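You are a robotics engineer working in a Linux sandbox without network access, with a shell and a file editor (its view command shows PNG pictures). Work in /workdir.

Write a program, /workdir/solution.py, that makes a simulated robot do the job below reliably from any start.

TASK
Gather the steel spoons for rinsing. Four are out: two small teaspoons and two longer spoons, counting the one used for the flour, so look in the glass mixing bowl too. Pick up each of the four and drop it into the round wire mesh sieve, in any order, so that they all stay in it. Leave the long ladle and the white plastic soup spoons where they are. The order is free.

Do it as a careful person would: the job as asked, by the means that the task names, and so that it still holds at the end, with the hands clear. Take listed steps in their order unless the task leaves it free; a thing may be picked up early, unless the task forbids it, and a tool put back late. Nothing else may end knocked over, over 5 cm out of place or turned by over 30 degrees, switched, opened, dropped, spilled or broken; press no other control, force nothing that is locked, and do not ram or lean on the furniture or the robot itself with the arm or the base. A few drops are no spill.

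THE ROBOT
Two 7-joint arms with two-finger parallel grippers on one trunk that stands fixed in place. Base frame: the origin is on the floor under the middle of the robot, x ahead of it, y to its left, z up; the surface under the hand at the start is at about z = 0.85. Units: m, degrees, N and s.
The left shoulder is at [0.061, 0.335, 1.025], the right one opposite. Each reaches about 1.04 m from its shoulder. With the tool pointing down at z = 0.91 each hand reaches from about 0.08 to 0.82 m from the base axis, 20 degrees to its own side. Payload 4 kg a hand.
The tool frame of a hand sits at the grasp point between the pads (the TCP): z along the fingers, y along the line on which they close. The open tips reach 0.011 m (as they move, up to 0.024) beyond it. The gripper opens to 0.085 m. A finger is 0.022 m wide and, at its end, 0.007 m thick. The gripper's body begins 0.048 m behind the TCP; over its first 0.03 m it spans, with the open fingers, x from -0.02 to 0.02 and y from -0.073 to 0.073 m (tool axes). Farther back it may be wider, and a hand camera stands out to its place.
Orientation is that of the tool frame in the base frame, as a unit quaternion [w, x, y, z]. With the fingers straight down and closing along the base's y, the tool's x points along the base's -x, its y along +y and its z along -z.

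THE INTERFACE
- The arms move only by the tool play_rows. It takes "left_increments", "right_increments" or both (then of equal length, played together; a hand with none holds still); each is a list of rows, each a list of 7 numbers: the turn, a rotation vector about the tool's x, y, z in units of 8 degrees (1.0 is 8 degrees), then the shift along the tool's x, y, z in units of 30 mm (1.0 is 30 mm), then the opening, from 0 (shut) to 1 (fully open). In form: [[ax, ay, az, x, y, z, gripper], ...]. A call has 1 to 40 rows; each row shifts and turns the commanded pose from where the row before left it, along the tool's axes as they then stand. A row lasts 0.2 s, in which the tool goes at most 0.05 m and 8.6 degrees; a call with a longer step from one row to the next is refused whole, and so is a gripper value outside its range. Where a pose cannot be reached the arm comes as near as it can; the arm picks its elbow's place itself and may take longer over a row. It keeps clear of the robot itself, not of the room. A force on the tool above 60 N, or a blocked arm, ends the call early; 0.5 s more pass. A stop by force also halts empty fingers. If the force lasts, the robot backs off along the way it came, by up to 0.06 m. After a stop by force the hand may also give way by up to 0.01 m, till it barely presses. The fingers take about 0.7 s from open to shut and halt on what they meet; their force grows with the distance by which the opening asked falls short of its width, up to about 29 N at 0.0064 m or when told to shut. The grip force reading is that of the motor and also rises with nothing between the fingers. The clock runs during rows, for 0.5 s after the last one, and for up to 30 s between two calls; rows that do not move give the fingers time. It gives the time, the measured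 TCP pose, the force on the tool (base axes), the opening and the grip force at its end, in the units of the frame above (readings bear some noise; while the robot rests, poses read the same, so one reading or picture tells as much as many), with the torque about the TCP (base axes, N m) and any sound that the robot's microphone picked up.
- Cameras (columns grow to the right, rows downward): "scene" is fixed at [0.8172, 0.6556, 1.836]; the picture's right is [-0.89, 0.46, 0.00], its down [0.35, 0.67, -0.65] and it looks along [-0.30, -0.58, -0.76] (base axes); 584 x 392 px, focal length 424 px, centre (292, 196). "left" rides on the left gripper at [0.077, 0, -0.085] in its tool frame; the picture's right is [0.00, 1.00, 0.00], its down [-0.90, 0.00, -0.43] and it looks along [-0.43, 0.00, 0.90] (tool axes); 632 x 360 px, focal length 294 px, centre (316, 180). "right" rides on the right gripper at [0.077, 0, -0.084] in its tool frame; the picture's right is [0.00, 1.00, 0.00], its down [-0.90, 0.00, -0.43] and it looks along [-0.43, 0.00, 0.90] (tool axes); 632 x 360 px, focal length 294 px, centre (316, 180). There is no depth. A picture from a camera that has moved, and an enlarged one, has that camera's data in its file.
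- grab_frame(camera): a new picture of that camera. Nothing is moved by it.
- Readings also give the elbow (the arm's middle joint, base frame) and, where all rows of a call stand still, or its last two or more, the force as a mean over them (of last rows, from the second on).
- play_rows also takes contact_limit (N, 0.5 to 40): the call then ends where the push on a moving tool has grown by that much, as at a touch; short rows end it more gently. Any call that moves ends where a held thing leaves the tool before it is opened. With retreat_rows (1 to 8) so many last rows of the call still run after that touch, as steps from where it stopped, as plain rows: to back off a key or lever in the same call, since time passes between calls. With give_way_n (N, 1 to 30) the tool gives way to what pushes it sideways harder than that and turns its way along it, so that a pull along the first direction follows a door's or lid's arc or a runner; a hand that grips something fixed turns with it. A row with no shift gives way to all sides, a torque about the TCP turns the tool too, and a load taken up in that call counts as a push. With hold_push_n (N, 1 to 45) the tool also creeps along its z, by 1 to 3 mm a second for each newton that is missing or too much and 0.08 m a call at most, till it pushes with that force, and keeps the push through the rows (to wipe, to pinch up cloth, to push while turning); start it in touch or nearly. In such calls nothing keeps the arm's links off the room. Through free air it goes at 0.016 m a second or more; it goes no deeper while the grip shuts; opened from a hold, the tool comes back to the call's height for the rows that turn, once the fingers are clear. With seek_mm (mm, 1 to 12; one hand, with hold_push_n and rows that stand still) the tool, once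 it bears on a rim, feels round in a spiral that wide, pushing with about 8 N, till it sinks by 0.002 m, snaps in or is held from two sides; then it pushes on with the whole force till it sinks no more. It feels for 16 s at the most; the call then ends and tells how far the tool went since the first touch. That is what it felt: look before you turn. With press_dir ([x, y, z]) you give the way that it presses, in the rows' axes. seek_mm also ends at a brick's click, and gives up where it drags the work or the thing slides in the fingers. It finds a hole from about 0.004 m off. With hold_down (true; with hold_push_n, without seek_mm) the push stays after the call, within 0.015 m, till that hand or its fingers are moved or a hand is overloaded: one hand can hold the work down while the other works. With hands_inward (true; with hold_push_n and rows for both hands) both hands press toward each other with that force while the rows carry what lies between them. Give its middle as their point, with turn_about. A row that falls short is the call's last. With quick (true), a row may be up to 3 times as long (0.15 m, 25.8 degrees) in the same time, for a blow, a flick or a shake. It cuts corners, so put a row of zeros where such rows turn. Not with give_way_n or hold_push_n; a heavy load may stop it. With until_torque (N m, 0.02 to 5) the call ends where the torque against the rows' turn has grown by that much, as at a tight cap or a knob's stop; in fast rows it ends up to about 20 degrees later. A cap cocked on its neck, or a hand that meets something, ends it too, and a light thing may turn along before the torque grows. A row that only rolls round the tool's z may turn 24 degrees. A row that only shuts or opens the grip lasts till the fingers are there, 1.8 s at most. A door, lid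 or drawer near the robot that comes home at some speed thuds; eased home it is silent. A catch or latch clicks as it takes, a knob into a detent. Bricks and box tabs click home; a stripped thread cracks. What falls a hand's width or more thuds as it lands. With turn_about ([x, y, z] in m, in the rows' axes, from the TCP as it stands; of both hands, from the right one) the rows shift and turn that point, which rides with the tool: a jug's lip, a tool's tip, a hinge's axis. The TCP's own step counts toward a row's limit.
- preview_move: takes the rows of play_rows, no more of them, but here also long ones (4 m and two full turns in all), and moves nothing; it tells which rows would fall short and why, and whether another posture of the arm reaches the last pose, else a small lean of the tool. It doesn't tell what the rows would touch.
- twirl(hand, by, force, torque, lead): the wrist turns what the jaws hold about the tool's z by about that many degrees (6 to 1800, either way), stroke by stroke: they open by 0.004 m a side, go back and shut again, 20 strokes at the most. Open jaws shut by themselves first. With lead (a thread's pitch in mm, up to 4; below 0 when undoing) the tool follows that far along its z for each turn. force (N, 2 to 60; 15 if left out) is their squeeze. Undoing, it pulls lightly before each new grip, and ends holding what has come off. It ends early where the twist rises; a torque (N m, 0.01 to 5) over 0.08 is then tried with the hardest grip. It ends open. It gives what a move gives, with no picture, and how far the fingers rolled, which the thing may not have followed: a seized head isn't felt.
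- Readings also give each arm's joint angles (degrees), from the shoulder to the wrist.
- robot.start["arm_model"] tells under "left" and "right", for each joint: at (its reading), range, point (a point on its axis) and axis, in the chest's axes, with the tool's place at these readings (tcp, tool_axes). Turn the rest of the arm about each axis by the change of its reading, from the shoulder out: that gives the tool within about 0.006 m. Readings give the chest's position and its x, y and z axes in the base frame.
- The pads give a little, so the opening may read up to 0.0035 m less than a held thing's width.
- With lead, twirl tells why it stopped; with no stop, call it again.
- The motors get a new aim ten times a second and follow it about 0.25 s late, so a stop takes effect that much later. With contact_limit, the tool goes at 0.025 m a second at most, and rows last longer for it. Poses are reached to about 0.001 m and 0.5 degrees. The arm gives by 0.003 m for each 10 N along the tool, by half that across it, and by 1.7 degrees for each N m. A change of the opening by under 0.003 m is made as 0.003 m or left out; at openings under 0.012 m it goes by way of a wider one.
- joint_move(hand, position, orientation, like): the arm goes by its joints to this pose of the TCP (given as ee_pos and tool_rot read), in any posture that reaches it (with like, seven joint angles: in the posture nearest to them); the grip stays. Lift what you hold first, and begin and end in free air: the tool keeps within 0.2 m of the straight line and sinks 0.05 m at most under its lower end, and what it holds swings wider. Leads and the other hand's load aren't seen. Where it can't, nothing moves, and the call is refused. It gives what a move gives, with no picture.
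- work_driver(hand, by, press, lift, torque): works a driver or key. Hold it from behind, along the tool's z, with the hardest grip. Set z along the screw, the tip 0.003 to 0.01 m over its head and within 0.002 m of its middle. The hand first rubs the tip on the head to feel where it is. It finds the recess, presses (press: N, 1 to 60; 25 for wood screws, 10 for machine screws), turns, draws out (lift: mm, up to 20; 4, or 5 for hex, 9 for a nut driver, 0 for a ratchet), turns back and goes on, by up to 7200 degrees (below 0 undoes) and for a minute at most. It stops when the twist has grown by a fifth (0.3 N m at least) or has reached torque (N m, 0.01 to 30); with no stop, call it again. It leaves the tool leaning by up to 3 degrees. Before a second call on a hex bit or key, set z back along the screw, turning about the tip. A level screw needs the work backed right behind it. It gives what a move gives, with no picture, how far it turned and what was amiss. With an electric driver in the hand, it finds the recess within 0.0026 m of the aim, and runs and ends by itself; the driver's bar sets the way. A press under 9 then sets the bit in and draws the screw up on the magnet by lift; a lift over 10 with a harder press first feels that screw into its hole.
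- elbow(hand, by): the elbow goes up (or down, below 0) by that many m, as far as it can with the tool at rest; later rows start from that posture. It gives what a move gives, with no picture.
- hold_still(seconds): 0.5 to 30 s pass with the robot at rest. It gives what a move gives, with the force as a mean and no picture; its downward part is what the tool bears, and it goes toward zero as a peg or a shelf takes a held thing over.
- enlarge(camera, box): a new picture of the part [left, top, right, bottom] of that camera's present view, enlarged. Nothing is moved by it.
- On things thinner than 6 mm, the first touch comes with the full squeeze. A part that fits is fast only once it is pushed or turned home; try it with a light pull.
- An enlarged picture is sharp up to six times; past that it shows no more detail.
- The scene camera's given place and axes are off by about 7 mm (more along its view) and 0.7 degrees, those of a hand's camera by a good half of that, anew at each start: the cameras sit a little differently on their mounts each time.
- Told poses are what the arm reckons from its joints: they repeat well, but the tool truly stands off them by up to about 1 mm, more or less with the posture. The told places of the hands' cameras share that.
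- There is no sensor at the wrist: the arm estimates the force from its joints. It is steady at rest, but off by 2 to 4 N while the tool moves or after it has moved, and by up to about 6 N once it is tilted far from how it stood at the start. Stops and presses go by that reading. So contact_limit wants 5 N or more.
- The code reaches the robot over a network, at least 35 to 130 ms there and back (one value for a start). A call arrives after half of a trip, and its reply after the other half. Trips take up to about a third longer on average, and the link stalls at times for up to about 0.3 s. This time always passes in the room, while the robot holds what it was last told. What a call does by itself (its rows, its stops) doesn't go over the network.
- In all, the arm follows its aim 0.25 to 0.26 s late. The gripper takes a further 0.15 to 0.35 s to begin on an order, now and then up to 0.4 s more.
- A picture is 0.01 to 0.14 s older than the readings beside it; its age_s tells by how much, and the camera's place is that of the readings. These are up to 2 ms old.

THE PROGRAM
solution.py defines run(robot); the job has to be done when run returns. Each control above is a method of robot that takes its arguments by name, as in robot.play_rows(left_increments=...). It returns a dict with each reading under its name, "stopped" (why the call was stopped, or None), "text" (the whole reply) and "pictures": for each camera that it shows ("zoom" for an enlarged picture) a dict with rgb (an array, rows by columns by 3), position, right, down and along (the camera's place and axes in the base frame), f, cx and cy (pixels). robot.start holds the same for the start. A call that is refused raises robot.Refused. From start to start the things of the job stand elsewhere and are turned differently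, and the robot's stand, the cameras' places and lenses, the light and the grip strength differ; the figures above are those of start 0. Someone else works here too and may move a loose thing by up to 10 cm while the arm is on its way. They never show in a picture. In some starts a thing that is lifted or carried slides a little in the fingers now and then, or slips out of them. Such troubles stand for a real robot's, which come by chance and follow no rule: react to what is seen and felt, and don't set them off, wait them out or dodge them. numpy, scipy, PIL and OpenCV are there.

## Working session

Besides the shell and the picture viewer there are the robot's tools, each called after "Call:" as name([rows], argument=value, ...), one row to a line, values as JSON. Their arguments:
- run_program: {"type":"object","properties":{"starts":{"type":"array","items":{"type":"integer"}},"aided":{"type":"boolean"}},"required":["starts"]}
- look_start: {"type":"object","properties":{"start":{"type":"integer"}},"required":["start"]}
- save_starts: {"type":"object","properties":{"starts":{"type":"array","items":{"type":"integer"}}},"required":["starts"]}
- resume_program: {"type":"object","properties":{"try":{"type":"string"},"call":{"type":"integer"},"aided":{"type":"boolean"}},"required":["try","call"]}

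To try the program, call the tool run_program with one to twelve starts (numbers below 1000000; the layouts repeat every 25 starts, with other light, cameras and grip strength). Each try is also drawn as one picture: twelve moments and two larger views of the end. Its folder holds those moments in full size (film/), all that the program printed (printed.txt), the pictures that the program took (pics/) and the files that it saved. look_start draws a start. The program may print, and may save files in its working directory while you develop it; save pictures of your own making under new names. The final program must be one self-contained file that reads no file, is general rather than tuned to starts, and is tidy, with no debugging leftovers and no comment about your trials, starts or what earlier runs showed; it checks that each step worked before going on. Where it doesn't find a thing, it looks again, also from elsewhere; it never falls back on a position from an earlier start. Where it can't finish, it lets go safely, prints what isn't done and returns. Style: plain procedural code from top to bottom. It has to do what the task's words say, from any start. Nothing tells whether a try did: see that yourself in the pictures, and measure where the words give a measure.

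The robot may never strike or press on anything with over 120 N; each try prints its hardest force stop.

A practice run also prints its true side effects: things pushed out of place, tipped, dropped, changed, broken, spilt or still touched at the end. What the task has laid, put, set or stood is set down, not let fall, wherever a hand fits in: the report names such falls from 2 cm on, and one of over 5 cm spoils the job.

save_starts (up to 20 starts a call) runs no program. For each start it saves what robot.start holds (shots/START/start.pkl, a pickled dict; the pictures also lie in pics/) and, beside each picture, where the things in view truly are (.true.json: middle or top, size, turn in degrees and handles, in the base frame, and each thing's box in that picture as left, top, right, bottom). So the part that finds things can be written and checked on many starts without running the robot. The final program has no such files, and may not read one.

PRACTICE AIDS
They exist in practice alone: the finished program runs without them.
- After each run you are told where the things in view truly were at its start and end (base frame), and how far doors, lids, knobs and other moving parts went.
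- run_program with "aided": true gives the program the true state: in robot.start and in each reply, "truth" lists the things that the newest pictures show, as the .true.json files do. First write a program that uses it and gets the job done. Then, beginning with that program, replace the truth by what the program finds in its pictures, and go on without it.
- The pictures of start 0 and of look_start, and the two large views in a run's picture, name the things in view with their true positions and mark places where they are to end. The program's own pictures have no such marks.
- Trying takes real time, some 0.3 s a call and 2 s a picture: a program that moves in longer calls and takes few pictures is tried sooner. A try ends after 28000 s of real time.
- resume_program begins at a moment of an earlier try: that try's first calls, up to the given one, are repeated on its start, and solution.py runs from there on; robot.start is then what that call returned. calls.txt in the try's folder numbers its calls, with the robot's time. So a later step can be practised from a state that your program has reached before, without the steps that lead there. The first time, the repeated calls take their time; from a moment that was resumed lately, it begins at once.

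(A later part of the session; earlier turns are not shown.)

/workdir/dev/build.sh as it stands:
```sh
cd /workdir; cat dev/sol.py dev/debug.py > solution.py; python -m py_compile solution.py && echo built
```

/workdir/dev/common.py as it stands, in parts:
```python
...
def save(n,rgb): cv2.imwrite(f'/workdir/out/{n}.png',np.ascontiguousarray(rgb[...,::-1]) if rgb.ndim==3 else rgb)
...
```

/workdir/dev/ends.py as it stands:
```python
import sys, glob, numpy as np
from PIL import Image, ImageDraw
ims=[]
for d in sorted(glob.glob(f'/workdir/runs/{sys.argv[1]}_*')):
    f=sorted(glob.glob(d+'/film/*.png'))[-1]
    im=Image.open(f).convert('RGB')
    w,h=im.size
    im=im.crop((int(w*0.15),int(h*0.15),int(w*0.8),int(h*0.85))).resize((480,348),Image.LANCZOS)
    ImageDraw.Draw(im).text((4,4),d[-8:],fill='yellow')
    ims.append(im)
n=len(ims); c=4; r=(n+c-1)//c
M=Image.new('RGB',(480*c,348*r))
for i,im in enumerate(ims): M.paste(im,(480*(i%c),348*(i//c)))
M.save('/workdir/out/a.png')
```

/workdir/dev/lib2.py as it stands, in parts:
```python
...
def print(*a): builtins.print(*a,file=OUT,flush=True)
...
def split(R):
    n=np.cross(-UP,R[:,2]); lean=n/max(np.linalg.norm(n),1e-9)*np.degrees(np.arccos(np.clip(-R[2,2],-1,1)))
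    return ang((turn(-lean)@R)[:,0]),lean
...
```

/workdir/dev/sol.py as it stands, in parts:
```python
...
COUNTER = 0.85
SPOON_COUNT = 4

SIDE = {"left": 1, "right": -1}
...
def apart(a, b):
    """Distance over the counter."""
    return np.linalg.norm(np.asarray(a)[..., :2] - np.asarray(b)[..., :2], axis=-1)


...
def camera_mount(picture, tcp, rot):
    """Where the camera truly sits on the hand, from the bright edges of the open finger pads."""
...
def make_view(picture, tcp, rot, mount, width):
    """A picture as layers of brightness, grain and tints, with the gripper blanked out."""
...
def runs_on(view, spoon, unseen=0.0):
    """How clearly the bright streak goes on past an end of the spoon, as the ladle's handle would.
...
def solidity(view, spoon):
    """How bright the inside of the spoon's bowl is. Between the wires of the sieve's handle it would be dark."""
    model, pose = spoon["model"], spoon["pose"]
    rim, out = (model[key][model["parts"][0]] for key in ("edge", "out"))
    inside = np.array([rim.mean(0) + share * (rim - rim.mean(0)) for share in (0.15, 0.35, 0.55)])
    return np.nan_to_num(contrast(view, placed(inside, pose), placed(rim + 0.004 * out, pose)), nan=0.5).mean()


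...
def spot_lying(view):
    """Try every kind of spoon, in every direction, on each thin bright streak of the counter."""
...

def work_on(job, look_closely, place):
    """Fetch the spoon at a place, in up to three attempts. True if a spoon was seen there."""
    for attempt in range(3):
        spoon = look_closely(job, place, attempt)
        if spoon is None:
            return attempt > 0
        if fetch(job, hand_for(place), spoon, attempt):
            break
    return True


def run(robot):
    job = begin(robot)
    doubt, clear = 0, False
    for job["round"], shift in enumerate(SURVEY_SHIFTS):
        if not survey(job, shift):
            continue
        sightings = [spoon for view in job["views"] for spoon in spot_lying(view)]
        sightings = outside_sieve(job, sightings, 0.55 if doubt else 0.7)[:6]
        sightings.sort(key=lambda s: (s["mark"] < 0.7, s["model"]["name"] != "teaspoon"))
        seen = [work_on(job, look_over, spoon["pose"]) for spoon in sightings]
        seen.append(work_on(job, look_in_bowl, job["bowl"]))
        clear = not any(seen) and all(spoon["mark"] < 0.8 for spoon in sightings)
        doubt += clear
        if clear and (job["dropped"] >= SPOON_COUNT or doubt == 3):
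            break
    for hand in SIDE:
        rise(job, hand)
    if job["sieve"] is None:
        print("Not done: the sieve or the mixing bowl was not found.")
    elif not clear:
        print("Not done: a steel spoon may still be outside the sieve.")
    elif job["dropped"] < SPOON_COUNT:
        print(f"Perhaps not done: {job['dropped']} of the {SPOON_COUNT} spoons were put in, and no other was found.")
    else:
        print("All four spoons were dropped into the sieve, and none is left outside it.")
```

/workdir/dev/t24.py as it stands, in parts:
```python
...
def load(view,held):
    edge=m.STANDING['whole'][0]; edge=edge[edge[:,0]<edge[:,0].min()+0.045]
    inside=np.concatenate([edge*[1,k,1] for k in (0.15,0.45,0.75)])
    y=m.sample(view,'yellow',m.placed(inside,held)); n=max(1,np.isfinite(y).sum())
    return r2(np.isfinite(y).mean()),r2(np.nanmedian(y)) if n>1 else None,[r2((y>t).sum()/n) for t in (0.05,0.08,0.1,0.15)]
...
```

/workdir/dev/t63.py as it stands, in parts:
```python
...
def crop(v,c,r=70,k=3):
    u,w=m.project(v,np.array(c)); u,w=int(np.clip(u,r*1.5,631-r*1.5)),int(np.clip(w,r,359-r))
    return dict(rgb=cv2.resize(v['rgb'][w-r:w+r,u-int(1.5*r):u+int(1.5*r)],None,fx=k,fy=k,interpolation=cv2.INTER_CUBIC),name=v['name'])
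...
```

```bash
cd /workdir; python3 dev/seq.py 043; python3 dev/seq.py 044; python3 dev/ends.py '04[34]'
```

```text
start312 58 58
   26 [035_l 0.50,0.07,0.23] 2p [040_l 0.52,0.11,0.13] p [043_l 0.52,0.11,0.06] 3p [049_l 0.52,0.11,0.08] p [053_l 0.52,0.11,0.18] p [056_l 0.30,0.03,0.21] p [060_l 0.32,0.01,0.16] p [063_l 0.33,0.01,0.10] 2p
   56 p [070_l 0.27,0.34,0.23] 2p [075_l 0.30,0.37,0.13] p [078_l 0.30,0.37,0.06] 3p [084_l 0.36,0.37,0.08] p [087_l 0.42,0.37,0.18] p [091_l 0.30,0.01,0.21] p [094_l 0.32,0.03,0.16] p [097_l 0.33,0.03,0.10] 2p
   87 p [104_l 0.30,0.25,0.23] 2p [108_l 0.31,0.29,0.13] p [111_l 0.32,0.29,0.06] 2p
   101 p [120_l 0.30,0.33,0.23] 2p [124_l 0.34,0.37,0.13] p [127_l 0.34,0.37,0.06] 3p [134_l 0.40,0.37,0.08] p [137_l 0.42,0.37,0.18] p [140_l 0.31,0.02,0.22] p [143_l 0.34,0.02,0.17] p [147_l 0.35,0.02,0.11] 2p
   135 [156_r 0.66,-0.28,0.29] 2p [160_r 0.68,-0.26,0.21] p [163_r 0.70,-0.25,0.14] 3p [169_r 0.70,-0.25,0.17] p [173_r 0.70,-0.25,0.23] p [176_r 0.24,0.03,0.26] p [179_r 0.21,0.03,0.21] p [182_r 0.20,0.03,0.14] 2p
start313 55 55
   21 [027_r 0.43,-0.18,0.23] p [032_r 0.18,-0.21,0.23]
   27 [037_l 0.55,0.07,0.23] 2p [042_l 0.56,0.10,0.13] p [045_l 0.57,0.10,0.06] 3p [052_l 0.57,0.10,0.08] p [055_l 0.57,0.10,0.18] p [059_l 0.29,-0.03,0.22] p [062_l 0.32,-0.03,0.17] p [065_l 0.33,-0.03,0.10] 2p
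   57 p [072_l 0.31,0.11,0.23] 2p [076_l 0.31,0.16,0.13] p [080_l 0.31,0.16,0.06] 3p [086_l 0.37,0.16,0.08] p [089_l 0.42,0.16,0.18] p [093_l 0.29,-0.02,0.21] p [096_l 0.32,-0.04,0.16] p [099_l 0.32,-0.05,0.10] 2p
   88 p [106_l 0.39,0.31,0.23] 2p [110_l 0.38,0.35,0.13] p [113_l 0.38,0.35,0.06] 3p [120_l 0.38,0.35,0.08] p [123_l 0.38,0.35,0.18] p [127_l 0.31,-0.03,0.23] p [130_l 0.34,-0.01,0.18] p [133_l 0.35,-0.00,0.11] 2p
   122 [142_r 0.72,-0.28,0.29] 2p [146_r 0.73,-0.26,0.21] p [150_r 0.75,-0.25,0.14] 3p [156_r 0.75,-0.25,0.17] p [159_r 0.75,-0.25,0.24] p [162_r 0.24,-0.06,0.26] p [166_r 0.21,-0.07,0.21] p [169_r 0.20,-0.07,0.14] 2p
   172 [197_r 0.43,-0.18,0.23] p [201_r 0.17,-0.21,0.23]
start314 55 55
   21 [028_r 0.43,-0.20,0.23] p [033_r 0.18,-0.23,0.23]
   27 [038_l 0.55,0.02,0.23] 2p [043_l 0.54,0.06,0.12] p [046_l 0.56,0.06,0.06] 3p [053_l 0.56,0.06,0.08] p [056_l 0.56,0.06,0.18] p [060_l 0.30,-0.05,0.22] p [063_l 0.32,-0.05,0.17] p [066_l 0.33,-0.05,0.10] 2p
   57 p [073_l 0.23,0.17,0.23] 2p [078_l 0.29,0.17,0.13] p [081_l 0.28,0.16,0.06] 3p [088_l 0.34,0.16,0.08] p [091_l 0.40,0.16,0.18] p [095_l 0.33,-0.04,0.23] p [098_l 0.30,-0.05,0.18] p [101_l 0.30,-0.05,0.11] 2p
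   88 p [108_l 0.41,0.34,0.23] 2p [112_l 0.38,0.31,0.13] p [115_l 0.38,0.31,0.06] 3p [122_l 0.38,0.31,0.08] p [125_l 0.42,0.31,0.18] p [128_l 0.31,-0.05,0.23] p [132_l 0.33,-0.07,0.18] p [135_l 0.34,-0.08,0.11] 2p
   122 [144_r 0.72,-0.32,0.29] 2p [149_r 0.73,-0.31,0.21] p [152_r 0.75,-0.30,0.14] 3p [158_r 0.75,-0.30,0.17] p [161_r 0.75,-0.30,0.24] p [165_r 0.23,-0.03,0.26] p [168_r 0.21,-0.03,0.21] p [171_r 0.20,-0.02,0.14] 2p
   172 [199_r 0.43,-0.20,0.23] p [204_r 0.18,-0.23,0.23]
start315 98 98
   26 [035_l 0.48,0.08,0.23] 2p [040_l 0.45,0.11,0.12] p [043_l 0.45,0.11,0.06] 3p [050_l 0.45,0.11,0.08] p [053_l 0.45,0.11,0.18] p [056_l 0.31,-0.22,0.21] p [060_l 0.33,-0.25,0.17] p [063_l 0.33,-0.26,0.10] 2p
   59 [073_l 0.39,0.56,0.23] 2p [077_l 0.36,0.53,0.13] p [081_l 0.35,0.54,0.06] 3p [087_l 0.41,0.54,0.08] p [090_l 0.42,0.54,0.18] p [094_l 0.33,-0.24,0.23] p [097_l 0.36,-0.25,0.18] p [100_l 0.37,-0.25,0.11] 2p
   92 [109_r 0.71,-0.24,0.29] 2p [114_r 0.73,-0.21,0.21] p [117_r 0.75,-0.20,0.14] 3p [123_r 0.75,-0.20,0.17] 4p 43p [146_r 0.75,-0.15,0.28] p [150_r 0.26,-0.23,0.28] p [153_r 0.23,-0.22,0.23] p [156_r 0.23,-0.22,0.16] 2p
   221 [253_l 0.23,0.18,0.23] 2p [257_l 0.28,0.15,0.12] p [260_l 0.27,0.18,0.06] 43p
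   240 p [274_l 0.30,0.21,0.23] 2p [278_l 0.28,0.21,0.13] p [281_l 0.28,0.22,0.06] 3p [287_l 0.34,0.22,0.08] p [290_l 0.40,0.22,0.18] p [293_l 0.33,-0.21,0.21] p [296_l 0.32,-0.24,0.16] p [299_l 0.32,-0.25,0.09] 2p
start316 55 55
   26 [035_l 0.55,0.02,0.23] 2p [040_l 0.58,0.06,0.13] p [043_l 0.58,0.06,0.06] 3p [050_l 0.57,0.06,0.08] p [053_l 0.57,0.06,0.18] p [057_l 0.32,-0.06,0.22] p [060_l 0.34,-0.08,0.17] p [063_l 0.35,-0.09,0.10] 2p
   56 p [070_l 0.28,0.32,0.23] 2p [075_l 0.31,0.28,0.12] p [078_l 0.30,0.28,0.06] 3p [084_l 0.36,0.28,0.08] p [088_l 0.42,0.28,0.18] p [091_l 0.32,-0.07,0.22] p [094_l 0.36,-0.08,0.17] p [097_l 0.37,-0.08,0.11] 2p
   87 p [104_l 0.32,0.46,0.23] 2p [109_l 0.35,0.43,0.12] p [112_l 0.33,0.42,0.06] 3p [118_l 0.39,0.42,0.08] p [121_l 0.42,0.42,0.18] p [125_l 0.33,-0.08,0.23] p [128_l 0.33,-0.11,0.18] p [131_l 0.32,-0.12,0.12] 2p
   121 [141_r 0.72,-0.32,0.29] 2p [145_r 0.73,-0.31,0.21] p [148_r 0.75,-0.30,0.14] 3p [155_r 0.75,-0.30,0.17] p [158_r 0.75,-0.30,0.24] p [161_r 0.27,-0.11,0.26] p [164_r 0.24,-0.12,0.21] p [167_r 0.23,-0.13,0.14] 2p
start317 55 55
   26 [035_l 0.50,0.07,0.23] 2p [040_l 0.52,0.11,0.13] p [043_l 0.52,0.11,0.06] 3p [050_l 0.52,0.11,0.08] p [053_l 0.52,0.11,0.18] p [057_l 0.31,0.01,0.21] p [060_l 0.34,0.01,0.16] p [063_l 0.35,0.01,0.10] 2p
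   56 p [070_l 0.31,0.13,0.23] 2p [075_l 0.39,0.17,0.12] p [078_l 0.37,0.17,0.06] 3p [085_l 0.36,0.17,0.08] p [088_l 0.42,0.17,0.18] p [092_l 0.31,-0.01,0.22] p [095_l 0.33,0.02,0.17] p [098_l 0.34,0.02,0.10] 2p
   87 p [105_l 0.33,0.28,0.23] 2p [109_l 0.31,0.32,0.13] p [112_l 0.31,0.33,0.06] 3p [119_l 0.37,0.33,0.08] p [122_l 0.42,0.33,0.18] p [125_l 0.33,0.01,0.23] p [128_l 0.35,-0.02,0.18] p [132_l 0.36,-0.02,0.11] 2p
   121 [141_r 0.67,-0.28,0.29] 2p [145_r 0.68,-0.26,0.21] p [148_r 0.70,-0.25,0.14] 3p [155_r 0.70,-0.25,0.17] p [158_r 0.70,-0.25,0.23] p [161_r 0.26,0.00,0.26] p [164_r 0.23,-0.00,0.21] p [167_r 0.22,-0.00,0.14] 2p
start318 81 81
   26 [035_l 0.55,0.07,0.23] 2p [040_l 0.57,0.11,0.12] p [043_l 0.57,0.11,0.06] 3p [050_l 0.57,0.11,0.08] 2p
   45 p [058_l 0.55,0.15,0.23] 2p [063_l 0.49,0.10,0.13] p [066_l 0.49,0.10,0.06] 43p
   68 2p [087_l 0.46,0.14,0.12] p [090_l 0.47,0.13,0.06] 4p [099_l 0.45,0.15,0.08] p [102_l 0.45,0.15,0.18] p [106_l 0.37,-0.17,0.23] p [109_l 0.39,-0.19,0.18] p [112_l 0.39,-0.20,0.11] 2p
   99 p [119_l 0.39,0.22,0.23] 2p [123_l 0.40,0.26,0.13] p [126_l 0.40,0.26,0.05] 4p
   116 p [137_l 0.36,0.29,0.23] 2p [142_l 0.38,0.26,0.12] p [145_l 0.38,0.26,0.05] 2p
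   133 [155_l 0.41,0.54,0.23] 2p [159_l 0.44,0.49,0.12] p [162_l 0.44,0.50,0.06] 3p [168_l 0.44,0.50,0.08] p [172_l 0.44,0.50,0.18] p [175_l 0.38,-0.17,0.22] p [178_l 0.41,-0.17,0.17] p [181_l 0.42,-0.18,0.11] 2p
   166 [190_r 0.72,-0.28,0.29] 2p [194_r 0.73,-0.26,0.21] p [197_r 0.75,-0.25,0.14] 3p [204_r 0.75,-0.25,0.17] 4p 43p [226_r 0.70,-0.24,0.22] p [229_r 0.30,-0.18,0.26] p [232_r 0.27,-0.19,0.21] p [235_r 0.26,-0.19,0.14] 2p
   239 [269_l 0.26,0.23,0.23] 2p [273_l 0.29,0.21,0.12] p [276_l 0.30,0.20,0.05] 3p [282_l 0.36,0.20,0.08] p [286_l 0.36,0.20,0.18] p [289_l 0.37,-0.15,0.21] p [292_l 0.37,-0.18,0.16] p [295_l 0.37,-0.19,0.10] 2p
start319 73 73
   26 [035_l 0.60,0.12,0.23] 2p [040_l 0.62,0.16,0.12] p [043_l 0.62,0.16,0.06] 3p [050_l 0.62,0.16,0.08] p [053_l 0.62,0.16,0.18] p [057_l 0.39,-0.13,0.21] p [060_l 0.42,-0.15,0.16] p [063_l 0.42,-0.16,0.10] 2p
   56 p [070_l 0.30,0.38,0.23] 2p [075_l 0.35,0.40,0.13] p [078_l 0.35,0.40,0.06] 3p [084_l 0.41,0.40,0.08] p [088_l 0.42,0.40,0.18] p [091_l 0.39,-0.13,0.21] p [094_l 0.42,-0.14,0.16] p [098_l 0.43,-0.14,0.10] 2p
   87 p [105_l 0.52,0.46,0.23] 2p [109_l 0.48,0.47,0.13] p [112_l 0.48,0.48,0.06] 3p [119_l 0.48,0.48,0.08] p [122_l 0.48,0.48,0.18] 2p
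   116 [136_r 0.78,-0.24,0.29] 2p [140_r 0.78,-0.21,0.21] p [143_r 0.80,-0.20,0.14] 3p [150_r 0.80,-0.20,0.17] 4p 43p [172_r 0.76,-0.19,0.23] p [175_r 0.34,-0.17,0.25] p [178_r 0.32,-0.19,0.20] p [181_r 0.31,-0.19,0.14] 2p
   188 [214_l 0.40,0.34,0.23] 2p [218_l 0.45,0.33,0.13] p [221_l 0.45,0.33,0.06] 3p [228_l 0.45,0.33,0.08] p [231_l 0.45,0.33,0.18] p [234_l 0.40,-0.15,0.23] p [237_l 0.40,-0.17,0.18] p [240_l 0.40,-0.18,0.11] 2p
start320 55 55
   26 [035_l 0.55,0.07,0.23] 2p [040_l 0.54,0.10,0.12] p [043_l 0.56,0.11,0.06] 3p [050_l 0.56,0.11,0.08] p [053_l 0.56,0.11,0.18] p [057_l 0.36,-0.11,0.22] p [060_l 0.39,-0.11,0.17] p [063_l 0.40,-0.11,0.11] 2p
   56 p [070_l 0.35,0.13,0.23] 2p [075_l 0.36,0.18,0.12] p [078_l 0.36,0.18,0.06] 3p [084_l 0.36,0.18,0.08] p [087_l 0.42,0.18,0.18] p [091_l 0.36,-0.11,0.21] p [094_l 0.39,-0.09,0.16] p [097_l 0.40,-0.09,0.10] 2p
   87 p [104_l 0.30,0.43,0.23] 2p [108_l 0.34,0.44,0.13] p [111_l 0.35,0.44,0.06] 3p [118_l 0.41,0.44,0.08] p [121_l 0.42,0.44,0.18] p [125_l 0.38,-0.11,0.23] p [128_l 0.40,-0.14,0.18] p [131_l 0.41,-0.14,0.11] 2p
   121 [140_r 0.72,-0.28,0.29] 2p [145_r 0.73,-0.26,0.21] p [148_r 0.75,-0.25,0.15] 3p [154_r 0.75,-0.25,0.17] p [157_r 0.76,-0.25,0.24] p [161_r 0.31,-0.11,0.26] p [164_r 0.28,-0.12,0.21] p [167_r 0.27,-0.12,0.14] 2p
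start321 55 55
   26 [036_l 0.56,0.12,0.23] 2p [041_l 0.57,0.16,0.12] p [044_l 0.57,0.16,0.05] 3p [051_l 0.57,0.16,0.08] p [054_l 0.57,0.16,0.18] p [058_l 0.31,0.04,0.22] p [061_l 0.33,0.03,0.17] p [064_l 0.34,0.02,0.10] 2p
   56 p [071_l 0.36,0.28,0.23] 2p [076_l 0.34,0.24,0.13] p [079_l 0.34,0.24,0.06] 3p [086_l 0.40,0.24,0.08] p [089_l 0.42,0.24,0.18] p [092_l 0.31,0.03,0.22] p [095_l 0.33,0.04,0.17] p [098_l 0.34,0.04,0.10] 2p
   87 p [105_l 0.37,0.47,0.23] 2p [110_l 0.41,0.47,0.13] p [113_l 0.41,0.47,0.06] 3p [119_l 0.42,0.47,0.08] p [123_l 0.42,0.47,0.18] p [126_l 0.32,0.03,0.23] p [129_l 0.36,0.03,0.18] p [132_l 0.37,0.03,0.11] 2p
   121 [142_r 0.73,-0.23,0.29] 2p [146_r 0.73,-0.21,0.21] p [149_r 0.75,-0.20,0.14] 3p [156_r 0.75,-0.20,0.17] p [159_r 0.75,-0.20,0.24] p [162_r 0.24,0.04,0.26] p [165_r 0.21,0.04,0.21] p [168_r 0.20,0.04,0.14] 2p
start322 55 55
   26 [035_l 0.41,0.13,0.23] 2p [040_l 0.43,0.17,0.12] p [043_l 0.43,0.17,0.05] 3p [050_l 0.43,0.17,0.08] p [053_l 0.43,0.17,0.18] p [057_l 0.43,-0.27,0.22] p [060_l 0.44,-0.29,0.17] p [063_l 0.45,-0.30,0.10] 2p
   56 p [070_l 0.60,0.07,0.23] 2p [075_l 0.62,0.11,0.13] p [078_l 0.62,0.11,0.06] 3p [084_l 0.62,0.11,0.08] p [088_l 0.62,0.11,0.18] p [091_l 0.42,-0.27,0.22] p [094_l 0.45,-0.28,0.17] p [098_l 0.46,-0.28,0.10] 2p
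   87 p [105_l 0.39,0.26,0.23] 2p [109_l 0.38,0.29,0.13] p [112_l 0.37,0.29,0.06] 3p [119_l 0.42,0.29,0.08] p [122_l 0.42,0.29,0.18] p [125_l 0.44,-0.29,0.23] p [129_l 0.43,-0.31,0.18] p [132_l 0.43,-0.32,0.11] 2p
   121 [141_r 0.77,-0.28,0.29] 2p [145_r 0.78,-0.26,0.21] p [149_r 0.80,-0.25,0.14] 3p [155_r 0.80,-0.25,0.17] p [158_r 0.80,-0.25,0.23] p [161_r 0.37,-0.31,0.26] p [165_r 0.34,-0.32,0.21] p [168_r 0.33,-0.33,0.14] 2p
start323 60 60
   26 [035_l 0.69,0.21,0.23] 2p [040_l 0.68,0.17,0.13] p [043_l 0.67,0.17,0.06] 3p [050_l 0.67,0.18,0.08] p [053_l 0.67,0.18,0.18] p [056_l 0.41,0.06,0.22] p [060_l 0.44,0.06,0.17] p [063_l 0.45,0.06,0.11] 2p
   63 2p [081_l 0.37,0.23,0.13] p [084_l 0.37,0.23,0.06] 3p [091_l 0.37,0.23,0.08] p [094_l 0.42,0.23,0.18] p [098_l 0.42,0.05,0.22] p [101_l 0.44,0.07,0.17] p [104_l 0.45,0.08,0.10] 2p
   92 p [111_l 0.34,0.47,0.23] 2p [115_l 0.39,0.48,0.13] p [118_l 0.39,0.49,0.06] 2p
   106 p [126_l 0.40,0.53,0.23] 2p [130_l 0.45,0.46,0.13] p [134_l 0.45,0.46,0.06] 3p [140_l 0.45,0.46,0.08] p [143_l 0.45,0.46,0.18] p [147_l 0.43,0.06,0.23] p [150_l 0.45,0.04,0.18] p [153_l 0.46,0.04,0.11] 2p
   140 [162_r 0.76,-0.24,0.29] 2p [166_r 0.78,-0.21,0.21] p [169_r 0.80,-0.20,0.15] 3p [176_r 0.80,-0.20,0.17] p [179_r 0.80,-0.20,0.24] p [182_r 0.35,0.06,0.26] p [185_r 0.32,0.06,0.21] p [188_r 0.31,0.06,0.14] 2p
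start324 55 55
   26 [035_l 0.61,0.02,0.23] 2p [040_l 0.62,0.06,0.13] p [043_l 0.62,0.06,0.06] 3p [050_l 0.62,0.06,0.08] p [053_l 0.62,0.06,0.18] p [057_l 0.38,-0.13,0.22] p [060_l 0.40,-0.16,0.17] p [063_l 0.41,-0.17,0.10] 2p
   56 p [071_l 0.37,0.21,0.23] 2p [075_l 0.41,0.20,0.13] p [079_l 0.41,0.20,0.06] 3p [085_l 0.42,0.20,0.08] p [088_l 0.42,0.20,0.18] p [092_l 0.38,-0.14,0.22] p [095_l 0.41,-0.15,0.17] p [098_l 0.42,-0.15,0.10] 2p
   87 p [105_l 0.35,0.39,0.23] 2p [109_l 0.34,0.43,0.13] p [112_l 0.34,0.44,0.06] 3p [119_l 0.40,0.44,0.08] p [122_l 0.42,0.44,0.18] p [125_l 0.39,-0.16,0.23] p [129_l 0.38,-0.18,0.18] p [132_l 0.38,-0.19,0.11] 2p
   121 [141_r 0.77,-0.32,0.29] 2p [146_r 0.78,-0.31,0.21] p [149_r 0.80,-0.30,0.14] 3p [155_r 0.80,-0.30,0.17] p [158_r 0.80,-0.30,0.23] p [162_r 0.32,-0.16,0.26] p [165_r 0.29,-0.17,0.21] p [168_r 0.28,-0.17,0.14] 2p
```

View /workdir/out/a.png

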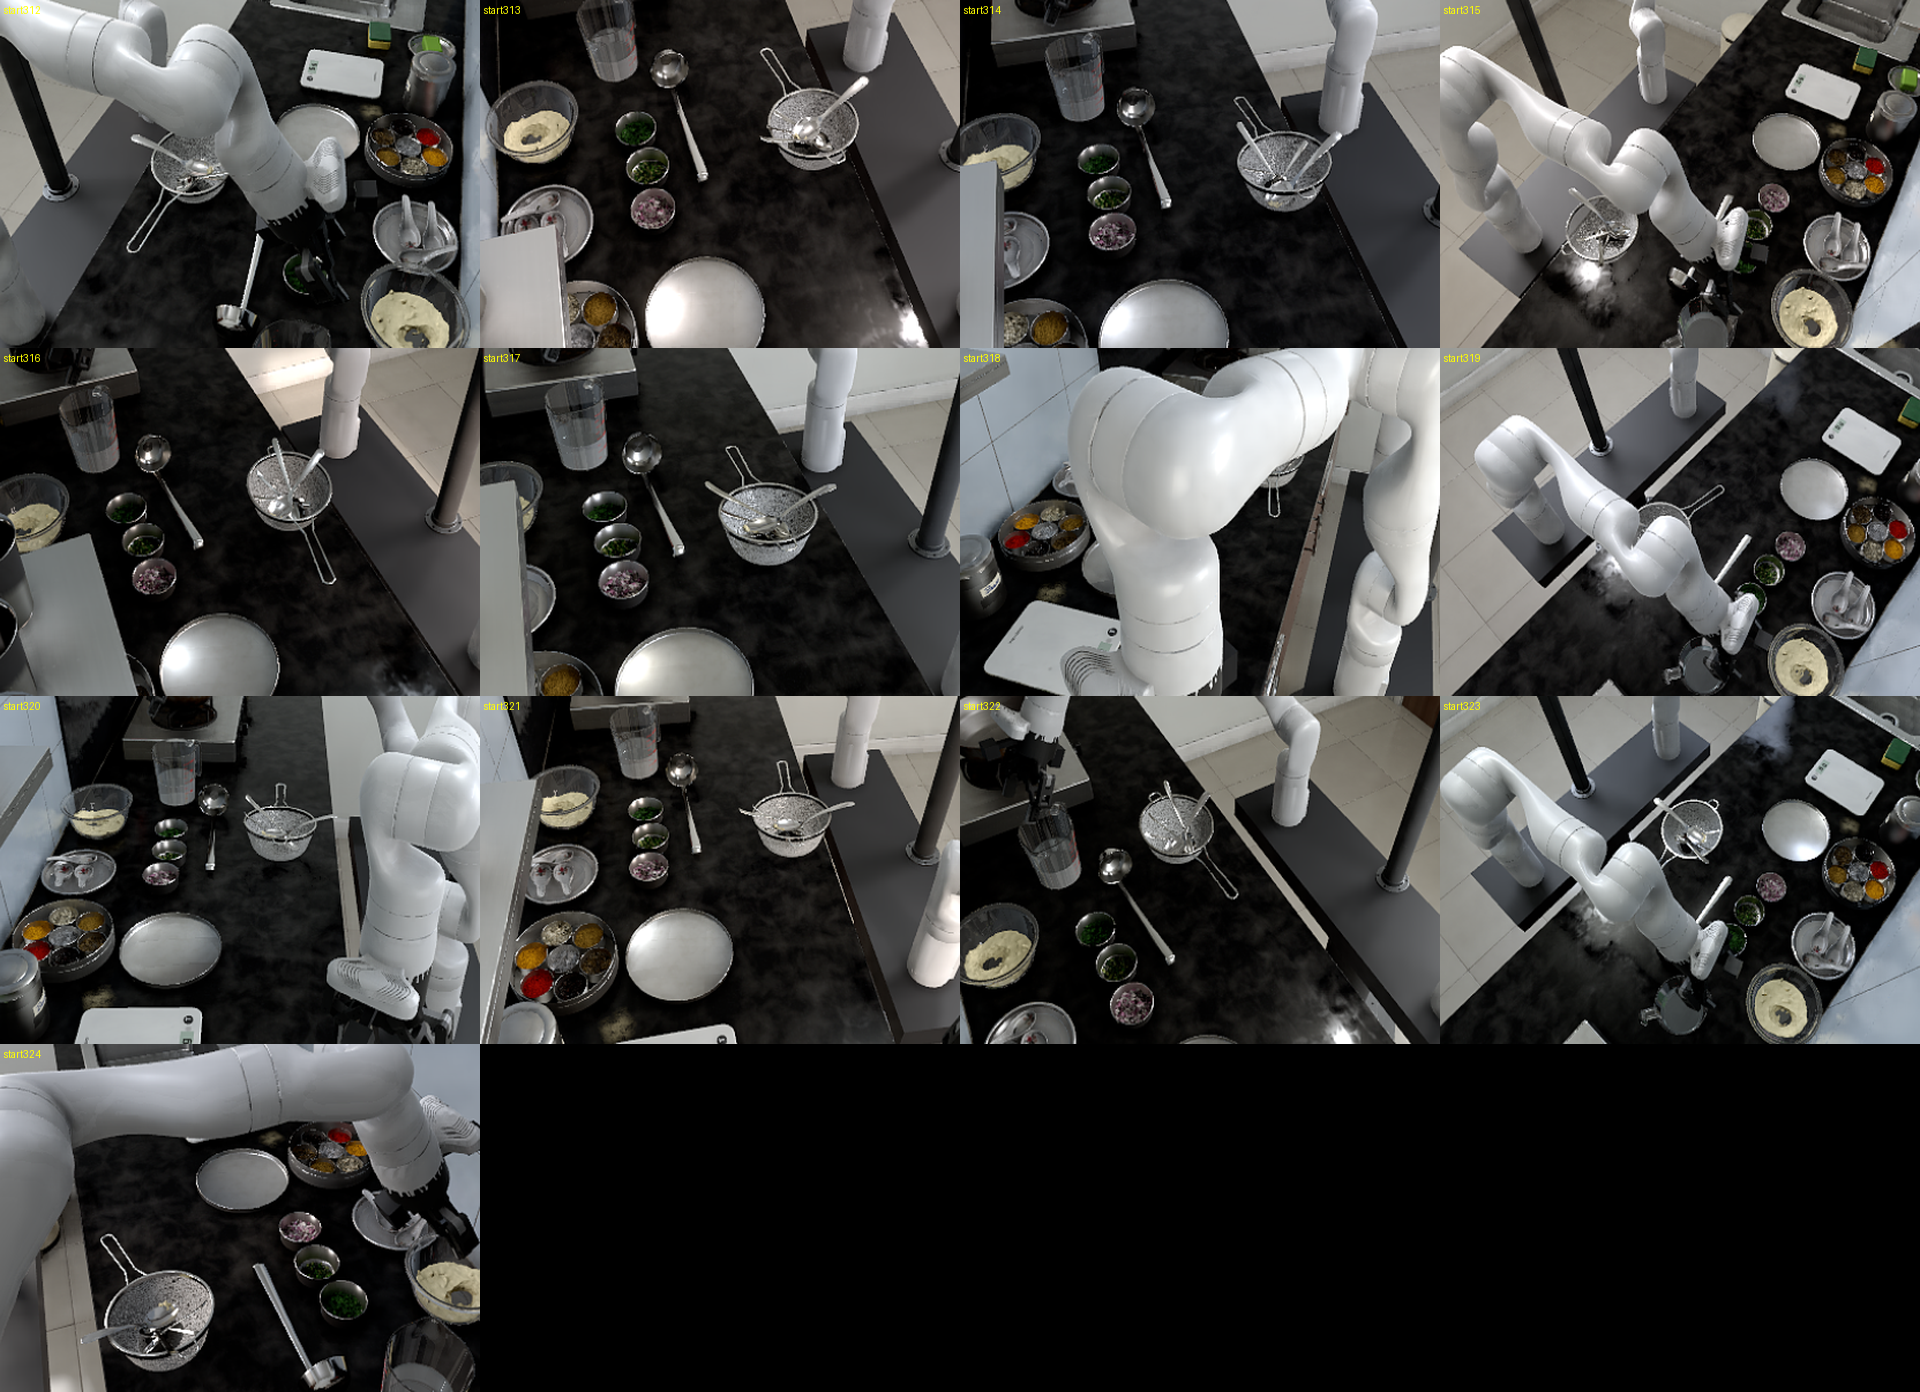

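```bash
cd /workdir; cat > dev/miss.py <<'E'
import sys, glob, json, os, numpy as np
from PIL import Image, ImageDraw
ims=[]
for d,p,lo,hi in (('043_start315',(0.258,0.222,0.857),1,260),('042_start305',(0.243,0.405,0.859),1,190)):
    row=[]
    for f in sorted(glob.glob(f'runs/{d}/pics/*.json')):
        n=int(os.path.basename(f)[:3])
        if not lo<=n<=hi: continue
        j=json.load(open(f)); v=np.array(p)-j['position']
        z=v@j['along']
        if z<=0: continue
        u,w=v@j['right']/z*j['f']+j['cx'], v@j['down']/z*j['f']+j['cy']
        if 10<u<622 and 10<w<350 and j['position'][2]>1.1:
            im=Image.open(f[:-4]+'png').convert('RGB').crop((int(u)-100,int(w)-100,int(u)+100,int(w)+100))
            ImageDraw.Draw(im).text((2,2),d[-3:]+' '+os.path.basename(f)[:5],fill='yellow'); row.append(im)
    ims+=row[:24]
c=8; r=(len(ims)+c-1)//c
M=Image.new('RGB',(200*c,200*r))
for i,im in enumerate(ims): M.paste(im,(200*(i%c),200*(i//c)))
M.save('out/a.png'); print(len(ims))
E
python3 dev/miss.py
```

```text
28
```

View /workdir/out/a.png

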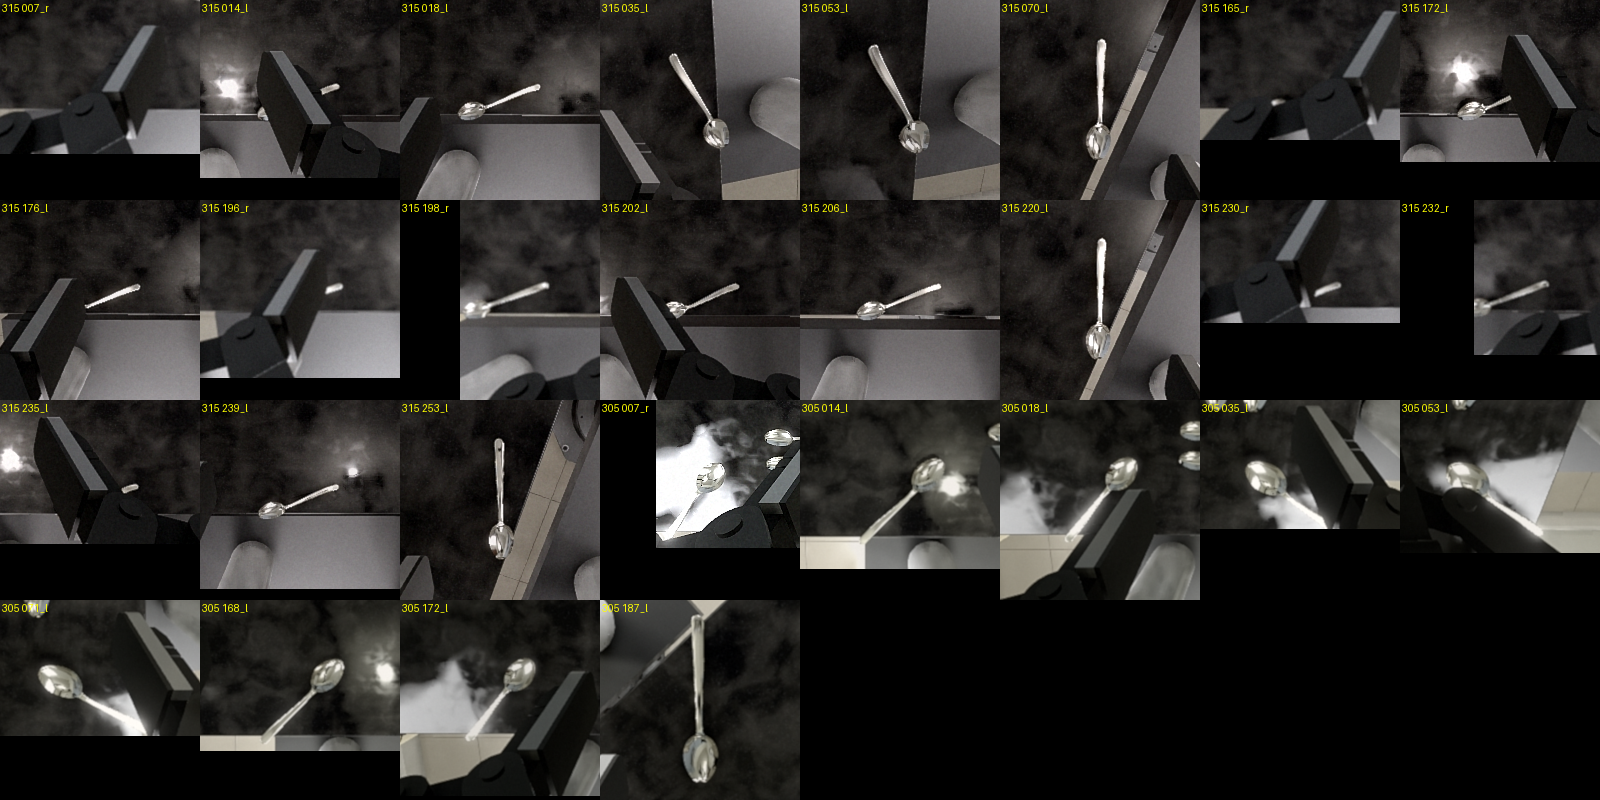

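```bash
cd /workdir; cat > dev/t60.py <<'E'
import sys, glob, json, os, numpy as np
sys.path.insert(0,'/workdir/dev')
import sol as S
from PIL import Image
def load(f):
    j=json.load(open(f)); j['rgb']=np.array(Image.open(f[:-4]+'png').convert('RGB'))
    for k in('position','right','down','along'): j[k]=np.array(j[k])
    a=np.arctan2(.43,.9); x=-np.cos(a)*j['down']-np.sin(a)*j['along']; z=-np.sin(a)*j['down']+np.cos(a)*j['along']
    rot=np.stack([x,j['right'],z],1); tcp=j['position']-rot@S.CAMERA_MOUNT
    return j,tcp,rot
def view_of(run,name,mounts={}):
    hand='left' if 'left' in name else 'right'
    if (run,hand) not in mounts:
        mounts[run,hand]=S.camera_mount(*load(f'/workdir/runs/{run}/pics/000_{hand}.json'))
    return S.make_view(*load(f'/workdir/runs/{run}/pics/{name}.json'),mounts[run,hand],0.085)
if __name__=='__main__':
  for run,p,names in (('043_start315',(0.258,0.222),['018_left','070_left','172_left','176_left','206_left','220_left','239_left','253_left']),('042_start305',(0.243,0.405),['014_left','018_left','168_left','172_left','187_left'])):
    for n in names:
        v=view_of(run,n)
        for s in S.spot_lying(v):
            if S.apart(s['pose'],p)<0.05:
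                print(run,n,s['model']['name'],s['pose'].round(3),'mark %.2f runs_on %.2f solid %.2f'%(s['mark'],S.runs_on(v,s,0.85),S.solidity(v,s)))
E
python3 dev/t60.py
```

```text
043_start315 018_left teaspoon [2.61000e-01 2.16000e-01 8.59000e-01 2.89968e+02 0.00000e+00] mark 0.97 runs_on 0.14 solid 0.98
043_start315 018_left teaspoon [2.3700e-01 2.1200e-01 8.5900e-01 2.6565e+02 0.0000e+00] mark 0.46 runs_on 0.27 solid 0.89
043_start315 070_left teaspoon [2.61000e-01 2.15000e-01 8.59000e-01 2.90248e+02 0.00000e+00] mark 0.52 runs_on 0.95 solid 0.52
043_start315 070_left teaspoon [2.61000e-01 2.15000e-01 8.59000e-01 2.89703e+02 0.00000e+00] mark 0.50 runs_on 0.95 solid 0.48
043_start315 070_left long spoon [2.29000e-01 2.15000e-01 8.63000e-01 2.67714e+02 0.00000e+00] mark 0.19 runs_on 0.95 solid 0.45
043_start315 070_left long spoon [2.31000e-01 1.87000e-01 8.63000e-01 2.65217e+02 0.00000e+00] mark 0.45 runs_on -0.45 solid 0.81
043_start315 206_left teaspoon [2.61000e-01 2.17000e-01 8.59000e-01 2.90468e+02 0.00000e+00] mark 0.86 runs_on 0.46 solid 0.86
043_start315 206_left teaspoon [2.34000e-01 2.15000e-01 8.59000e-01 2.65057e+02 0.00000e+00] mark 0.51 runs_on 0.24 solid 0.73
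043_start315 220_left teaspoon [2.61000e-01 2.14000e-01 8.59000e-01 2.90503e+02 0.00000e+00] mark 0.53 runs_on 0.93 solid 0.53
043_start315 220_left teaspoon [2.30000e-01 2.13000e-01 8.59000e-01 2.62181e+02 0.00000e+00] mark 0.58 runs_on -0.24 solid 0.50
043_start315 220_left long spoon [2.30000e-01 1.96000e-01 8.63000e-01 2.61292e+02 0.00000e+00] mark 0.43 runs_on -0.92 solid 0.76
043_start315 220_left long spoon [2.29000e-01 2.15000e-01 8.63000e-01 2.67645e+02 0.00000e+00] mark 0.24 runs_on 0.91 solid 0.47
043_start315 239_left teaspoon [2.61000e-01 2.18000e-01 8.59000e-01 2.89797e+02 0.00000e+00] mark 0.90 runs_on 0.18 solid 0.88
043_start315 239_left long spoon [2.7100e-01 2.0300e-01 8.6300e-01 2.9764e+02 0.0000e+00] mark 0.47 runs_on 0.01 solid 0.62
043_start315 239_left flour spoon [2.68000e-01 2.00000e-01 8.57000e-01 2.99426e+02 0.00000e+00] mark 0.41 runs_on -0.00 solid 0.42
043_start315 253_left teaspoon [2.61000e-01 2.15000e-01 8.59000e-01 2.87974e+02 0.00000e+00] mark 0.81 runs_on 0.22 solid 0.73
043_start315 253_left teaspoon [ 0.258  0.223  0.859 99.589  0.   ] mark 0.40 runs_on 0.20 solid 0.30
042_start305 014_left teaspoon [2.61000e-01 3.85000e-01 8.59000e-01 3.23687e+02 0.00000e+00] mark 0.53 runs_on -0.09 solid 0.56
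042_start305 014_left teaspoon [  0.249   0.397   0.859 142.734   0.   ] mark 0.45 runs_on 0.81 solid 0.53
042_start305 014_left teaspoon [2.17000e-01 4.28000e-01 8.59000e-01 3.09233e+02 0.00000e+00] mark 0.46 runs_on 0.03 solid 0.45
042_start305 014_left long spoon [  0.234   0.412   0.863 137.73    0.   ] mark 0.64 runs_on 0.02 solid 0.69
042_start305 014_left flour spoon [  0.24    0.405   0.859 138.26    0.   ] mark 0.50 runs_on 0.02 solid 0.69
042_start305 168_left teaspoon [  0.252   0.39    0.859 138.905   0.   ] mark 0.49 runs_on 0.90 solid 0.69
042_start305 168_left teaspoon [2.14000e-01 4.26000e-01 8.59000e-01 3.15905e+02 0.00000e+00] mark 0.46 runs_on 0.57 solid 0.51
042_start305 168_left long spoon [  0.236   0.41    0.863 138.111   0.   ] mark 0.72 runs_on 0.34 solid 0.97
042_start305 168_left long spoon [  0.236   0.41    0.863 138.088   0.   ] mark 0.72 runs_on 0.34 solid 0.97
042_start305 168_left flour spoon [  0.24    0.406   0.859 137.747   0.   ] mark 0.59 runs_on 0.55 solid 0.98
042_start305 172_left teaspoon [  0.255   0.396   0.859 139.296   0.   ] mark 0.58 runs_on 0.45 solid 0.78
042_start305 172_left long spoon [  0.237   0.412   0.863 138.016   0.   ] mark 0.38 runs_on 0.85 solid 0.98
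042_start305 187_left teaspoon [  0.259   0.389   0.859 141.554   0.   ] mark 0.39 runs_on 0.85 solid 0.58
042_start305 187_left teaspoon [  0.246   0.4     0.859 141.935   0.   ] mark 0.53 runs_on 0.69 solid 0.69
042_start305 187_left teaspoon [2.27000e-01 4.19000e-01 8.59000e-01 3.13495e+02 0.00000e+00] mark 0.44 runs_on 0.33 solid 0.43
042_start305 187_left long spoon [  0.236   0.409   0.863 137.832   0.   ] mark 0.82 runs_on 0.36 solid 0.92
042_start305 187_left long spoon [2.56000e-01 3.86000e-01 8.63000e-01 3.22134e+02 0.00000e+00] mark 0.15 runs_on 0.20 solid 0.04
042_start305 187_left flour spoon [  0.25    0.395   0.859 137.164   0.   ] mark 0.63 runs_on 0.38 solid 0.94
```

```bash
cd /workdir; python3 - <<'E'
p='dev/sol.py'
s=open(p).read()
old='''def work_on(job, look_closely, place):
    """Fetch the spoon at a place, in up to three attempts. True if a spoon was seen there."""
    for attempt in range(3):
        spoon = look_closely(job, place, attempt)
        if spoon is None:
'''
new='''def work_on(job, look_closely, place, sure=False):
    """Fetch the spoon at a place, in up to three attempts. True if a spoon was seen there.

    One that was surely there is also looked for from the other side before it is given up.
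    """
    for attempt in range(3):
        spoon = look_closely(job, place, attempt)
        if spoon is None and sure and attempt == 0:
            spoon = look_closely(job, place, attempt + 1)
        if spoon is None:
'''
assert old in s; s=s.replace(old,new)
old='''        seen = [work_on(job, look_over, spoon["pose"]) for spoon in sightings]
        seen.append(work_on(job, look_in_bowl, job["bowl"]))
        clear = not any(seen) and all(spoon["mark"] < 0.8 for spoon in sightings)
'''
new='''        seen = [work_on(job, look_over, spoon["pose"], spoon["mark"] >= SURE_MARK) for spoon in sightings]
        seen.append(work_on(job, look_in_bowl, job["bowl"]))
        clear = not any(seen) and all(spoon["mark"] < SURE_MARK for spoon in sightings)
'''
assert old in s; s=s.replace(old,new)
old='SPOON_COUNT = 4\n'
assert old in s; s=s.replace(old,old+'SURE_MARK = 0.8\n')
open(p,'w').write(s)
E
cp dev/sol.py dev/sol_v11.py; cp dev/sol.py solution.py; awk 'length>120' solution.py | wc -l; python3 -c "import solution; print('ok')"
cat > dev/slips.py <<'E'
import sys, glob, json, os, numpy as np
for d in sorted(glob.glob(f'/workdir/runs/{sys.argv[1]}_*')):
    calls=[l.split() for l in open(d+'/calls.txt')]
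    it=iter(p for p in sorted(glob.glob(d+'/pics/*.json')) if not os.path.basename(p).startswith('000'))
    segs=[[]]
    for c in calls:
        if c[3]=='grab_frame':
            j=json.load(open(next(it))); dn,al=np.array(j['down']),np.array(j['along'])
            segs[-1].append((int(c[0]),np.array(j['position'])-0.077*(-0.9*dn-0.43*al)+0.085*(-0.43*dn+0.9*al)))
        elif c[3]=='play_rows': segs[-1].append(None)
        elif c[3]=='joint_move': segs.append([])
    notes=[]; full=0
    for sg in segs:
        G=[(i,s) for i,s in enumerate(sg) if s]
        if not G or min(s[1][2] for _,s in G)>1.0: continue
        i,(n,t)=G[-1]; tail=len(sg)-1-i
        path=np.array([s[1] for _,s in G])
        falls=len(G)>2 and path[-3,2]>path[-2,2]>path[-1,2] and 0.03<path[-3,2]-path[-2,2]<0.06 and tail==2 and t[2]>0.935 and t[0]<0.55
        if falls: full+=1
        else: notes.append(f'call {n} at {t[0]:.2f},{t[1]:.2f},{t[2]-.85:.2f} then {tail} moves')
    print(d[-8:],'delivered',full,'|','; '.join(notes))
E
python3 dev/slips.py '04[234]'
```

```text
0
ok
start300 delivered 4 | call 33 at 0.57,0.11,0.06 then 2 moves
start301 delivered 4 | 
start302 delivered 4 | call 64 at 0.46,0.17,0.06 then 4 moves; call 86 at 0.39,0.17,0.05 then 4 moves; call 143 at 0.44,0.36,0.18 then 2 moves
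start303 delivered 4 | 
start304 delivered 4 | call 95 at 0.31,0.23,0.06 then 4 moves
start305 delivered 4 | call 82 at 0.30,-0.29,0.10 then 1 moves
start306 delivered 4 | call 33 at 0.61,0.11,0.06 then 2 moves
start307 delivered 4 | call 102 at 0.34,0.43,0.08 then 2 moves; call 121 at 0.70,-0.25,0.14 then 4 moves
start308 delivered 4 | call 70 at 0.36,0.17,0.08 then 2 moves
start309 delivered 4 | call 33 at 0.52,0.06,0.05 then 2 moves
start310 delivered 4 | call 146 at 0.24,-0.21,0.14 then 1 moves
start311 delivered 4 | call 64 at 0.37,0.19,0.05 then 4 moves
start312 delivered 4 | call 95 at 0.32,0.29,0.06 then 2 moves
start313 delivered 4 | 
start314 delivered 4 | 
start315 delivered 4 | call 228 at 0.27,0.18,0.06 then 6 moves
start316 delivered 4 | 
start317 delivered 4 | 
start318 delivered 4 | call 39 at 0.57,0.11,0.08 then 2 moves; call 53 at 0.49,0.10,0.06 then 6 moves; call 107 at 0.40,0.26,0.05 then 4 moves; call 124 at 0.38,0.26,0.05 then 2 moves
start319 delivered 4 | call 104 at 0.48,0.48,0.18 then 2 moves
start320 delivered 4 | 
start321 delivered 4 | 
start322 delivered 4 | 
start323 delivered 4 | call 100 at 0.39,0.49,0.06 then 2 moves
start324 delivered 4 | 
```

Call:
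run_program(starts=[315])

```text
start 315: the program ran to its end; ended at 520 s after 278 calls; force stops 0; side effects: none; picture: runs/045_start315/film.png
truly, at the start (base frame, m): teaspoon middle [0.258, 0.222, 0.857], turned 110.0 degrees; sieve middle [0.34, -0.174, 0.896], turned 73.0 degrees; teaspoon middle [0.451, 0.116, 0.857], turned 75.0 degrees; spoon middle [0.344, 0.556, 0.859], turned 124.0 degrees; steel tablespoon middle [0.818, -0.167, 0.905], turned -152.0 degrees; ladle middle [0.55, -0.1, 0.894], turned -86.0 degrees; spice box lid middle [0.595, 0.31, 0.857], turned -90.0 degrees; chopped green chilli bowl middle [0.645, 0.005, 0.868], turned -90.0 degrees; chopped coriander bowl middle [0.655, -0.09, 0.868], turned -90.0 degrees; chopped onion bowl middle [0.65, 0.1, 0.868], turned -90.0 degrees; kitchen scale tare button middle [0.532, 0.5, 0.869], slid to -0.0 (shut 0.0, open 0.002)
truly, at the end (base frame, m): teaspoon middle [0.322, -0.241, 0.89], turned 69.0 degrees; sieve middle [0.34, -0.174, 0.896], turned 73.0 degrees; teaspoon middle [0.338, -0.25, 0.891], turned 119.0 degrees; spoon middle [0.357, -0.259, 0.912], turned 170.0 degrees; steel tablespoon middle [0.281, -0.213, 0.908], turned -168.0 degrees; measuring jug middle [0.665, -0.315, 0.922], turned -125.0 degrees; ladle middle [0.55, -0.1, 0.894], turned -86.0 degrees; glass mixing bowl middle [0.852, -0.131, 0.89], turned -90.0 degrees; chopped coriander bowl middle [0.655, -0.09, 0.868], turned -90.0 degrees; chopped green chilli bowl middle [0.645, 0.005, 0.868], turned -90.0 degrees; steel kadai pan middle [0.695, -0.64, 1.036], turned -65.0 degrees; used soup spoon middle [0.879, 0.033, 0.869], turned 24.0 degrees; big burner pan support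 middle [0.695, -0.64, 0.964], turned -90.0 degrees; chopped onion bowl middle [0.65, 0.1, 0.868], turned -90.0 degrees; small steel plate middle [0.852, 0.074, 0.86], turned -90.0 degrees
truly, parts that move: kitchen scale tare button slides from 0 (shut) to 2 (open) mm: -0 at the start, -0 to -0 on the way, -0 at the end; big burner knob turns from 0 (shut) to 170 (open) degrees: 0 at the start, 0 to 0 on the way, 0 at the end; pot cupboard drawer slides from 0 (shut) to 575 (open) mm: 0 at the start, 0 to 0 on the way, 0 at the end
All four spoons were dropped into the sieve, and none is left outside it.
```

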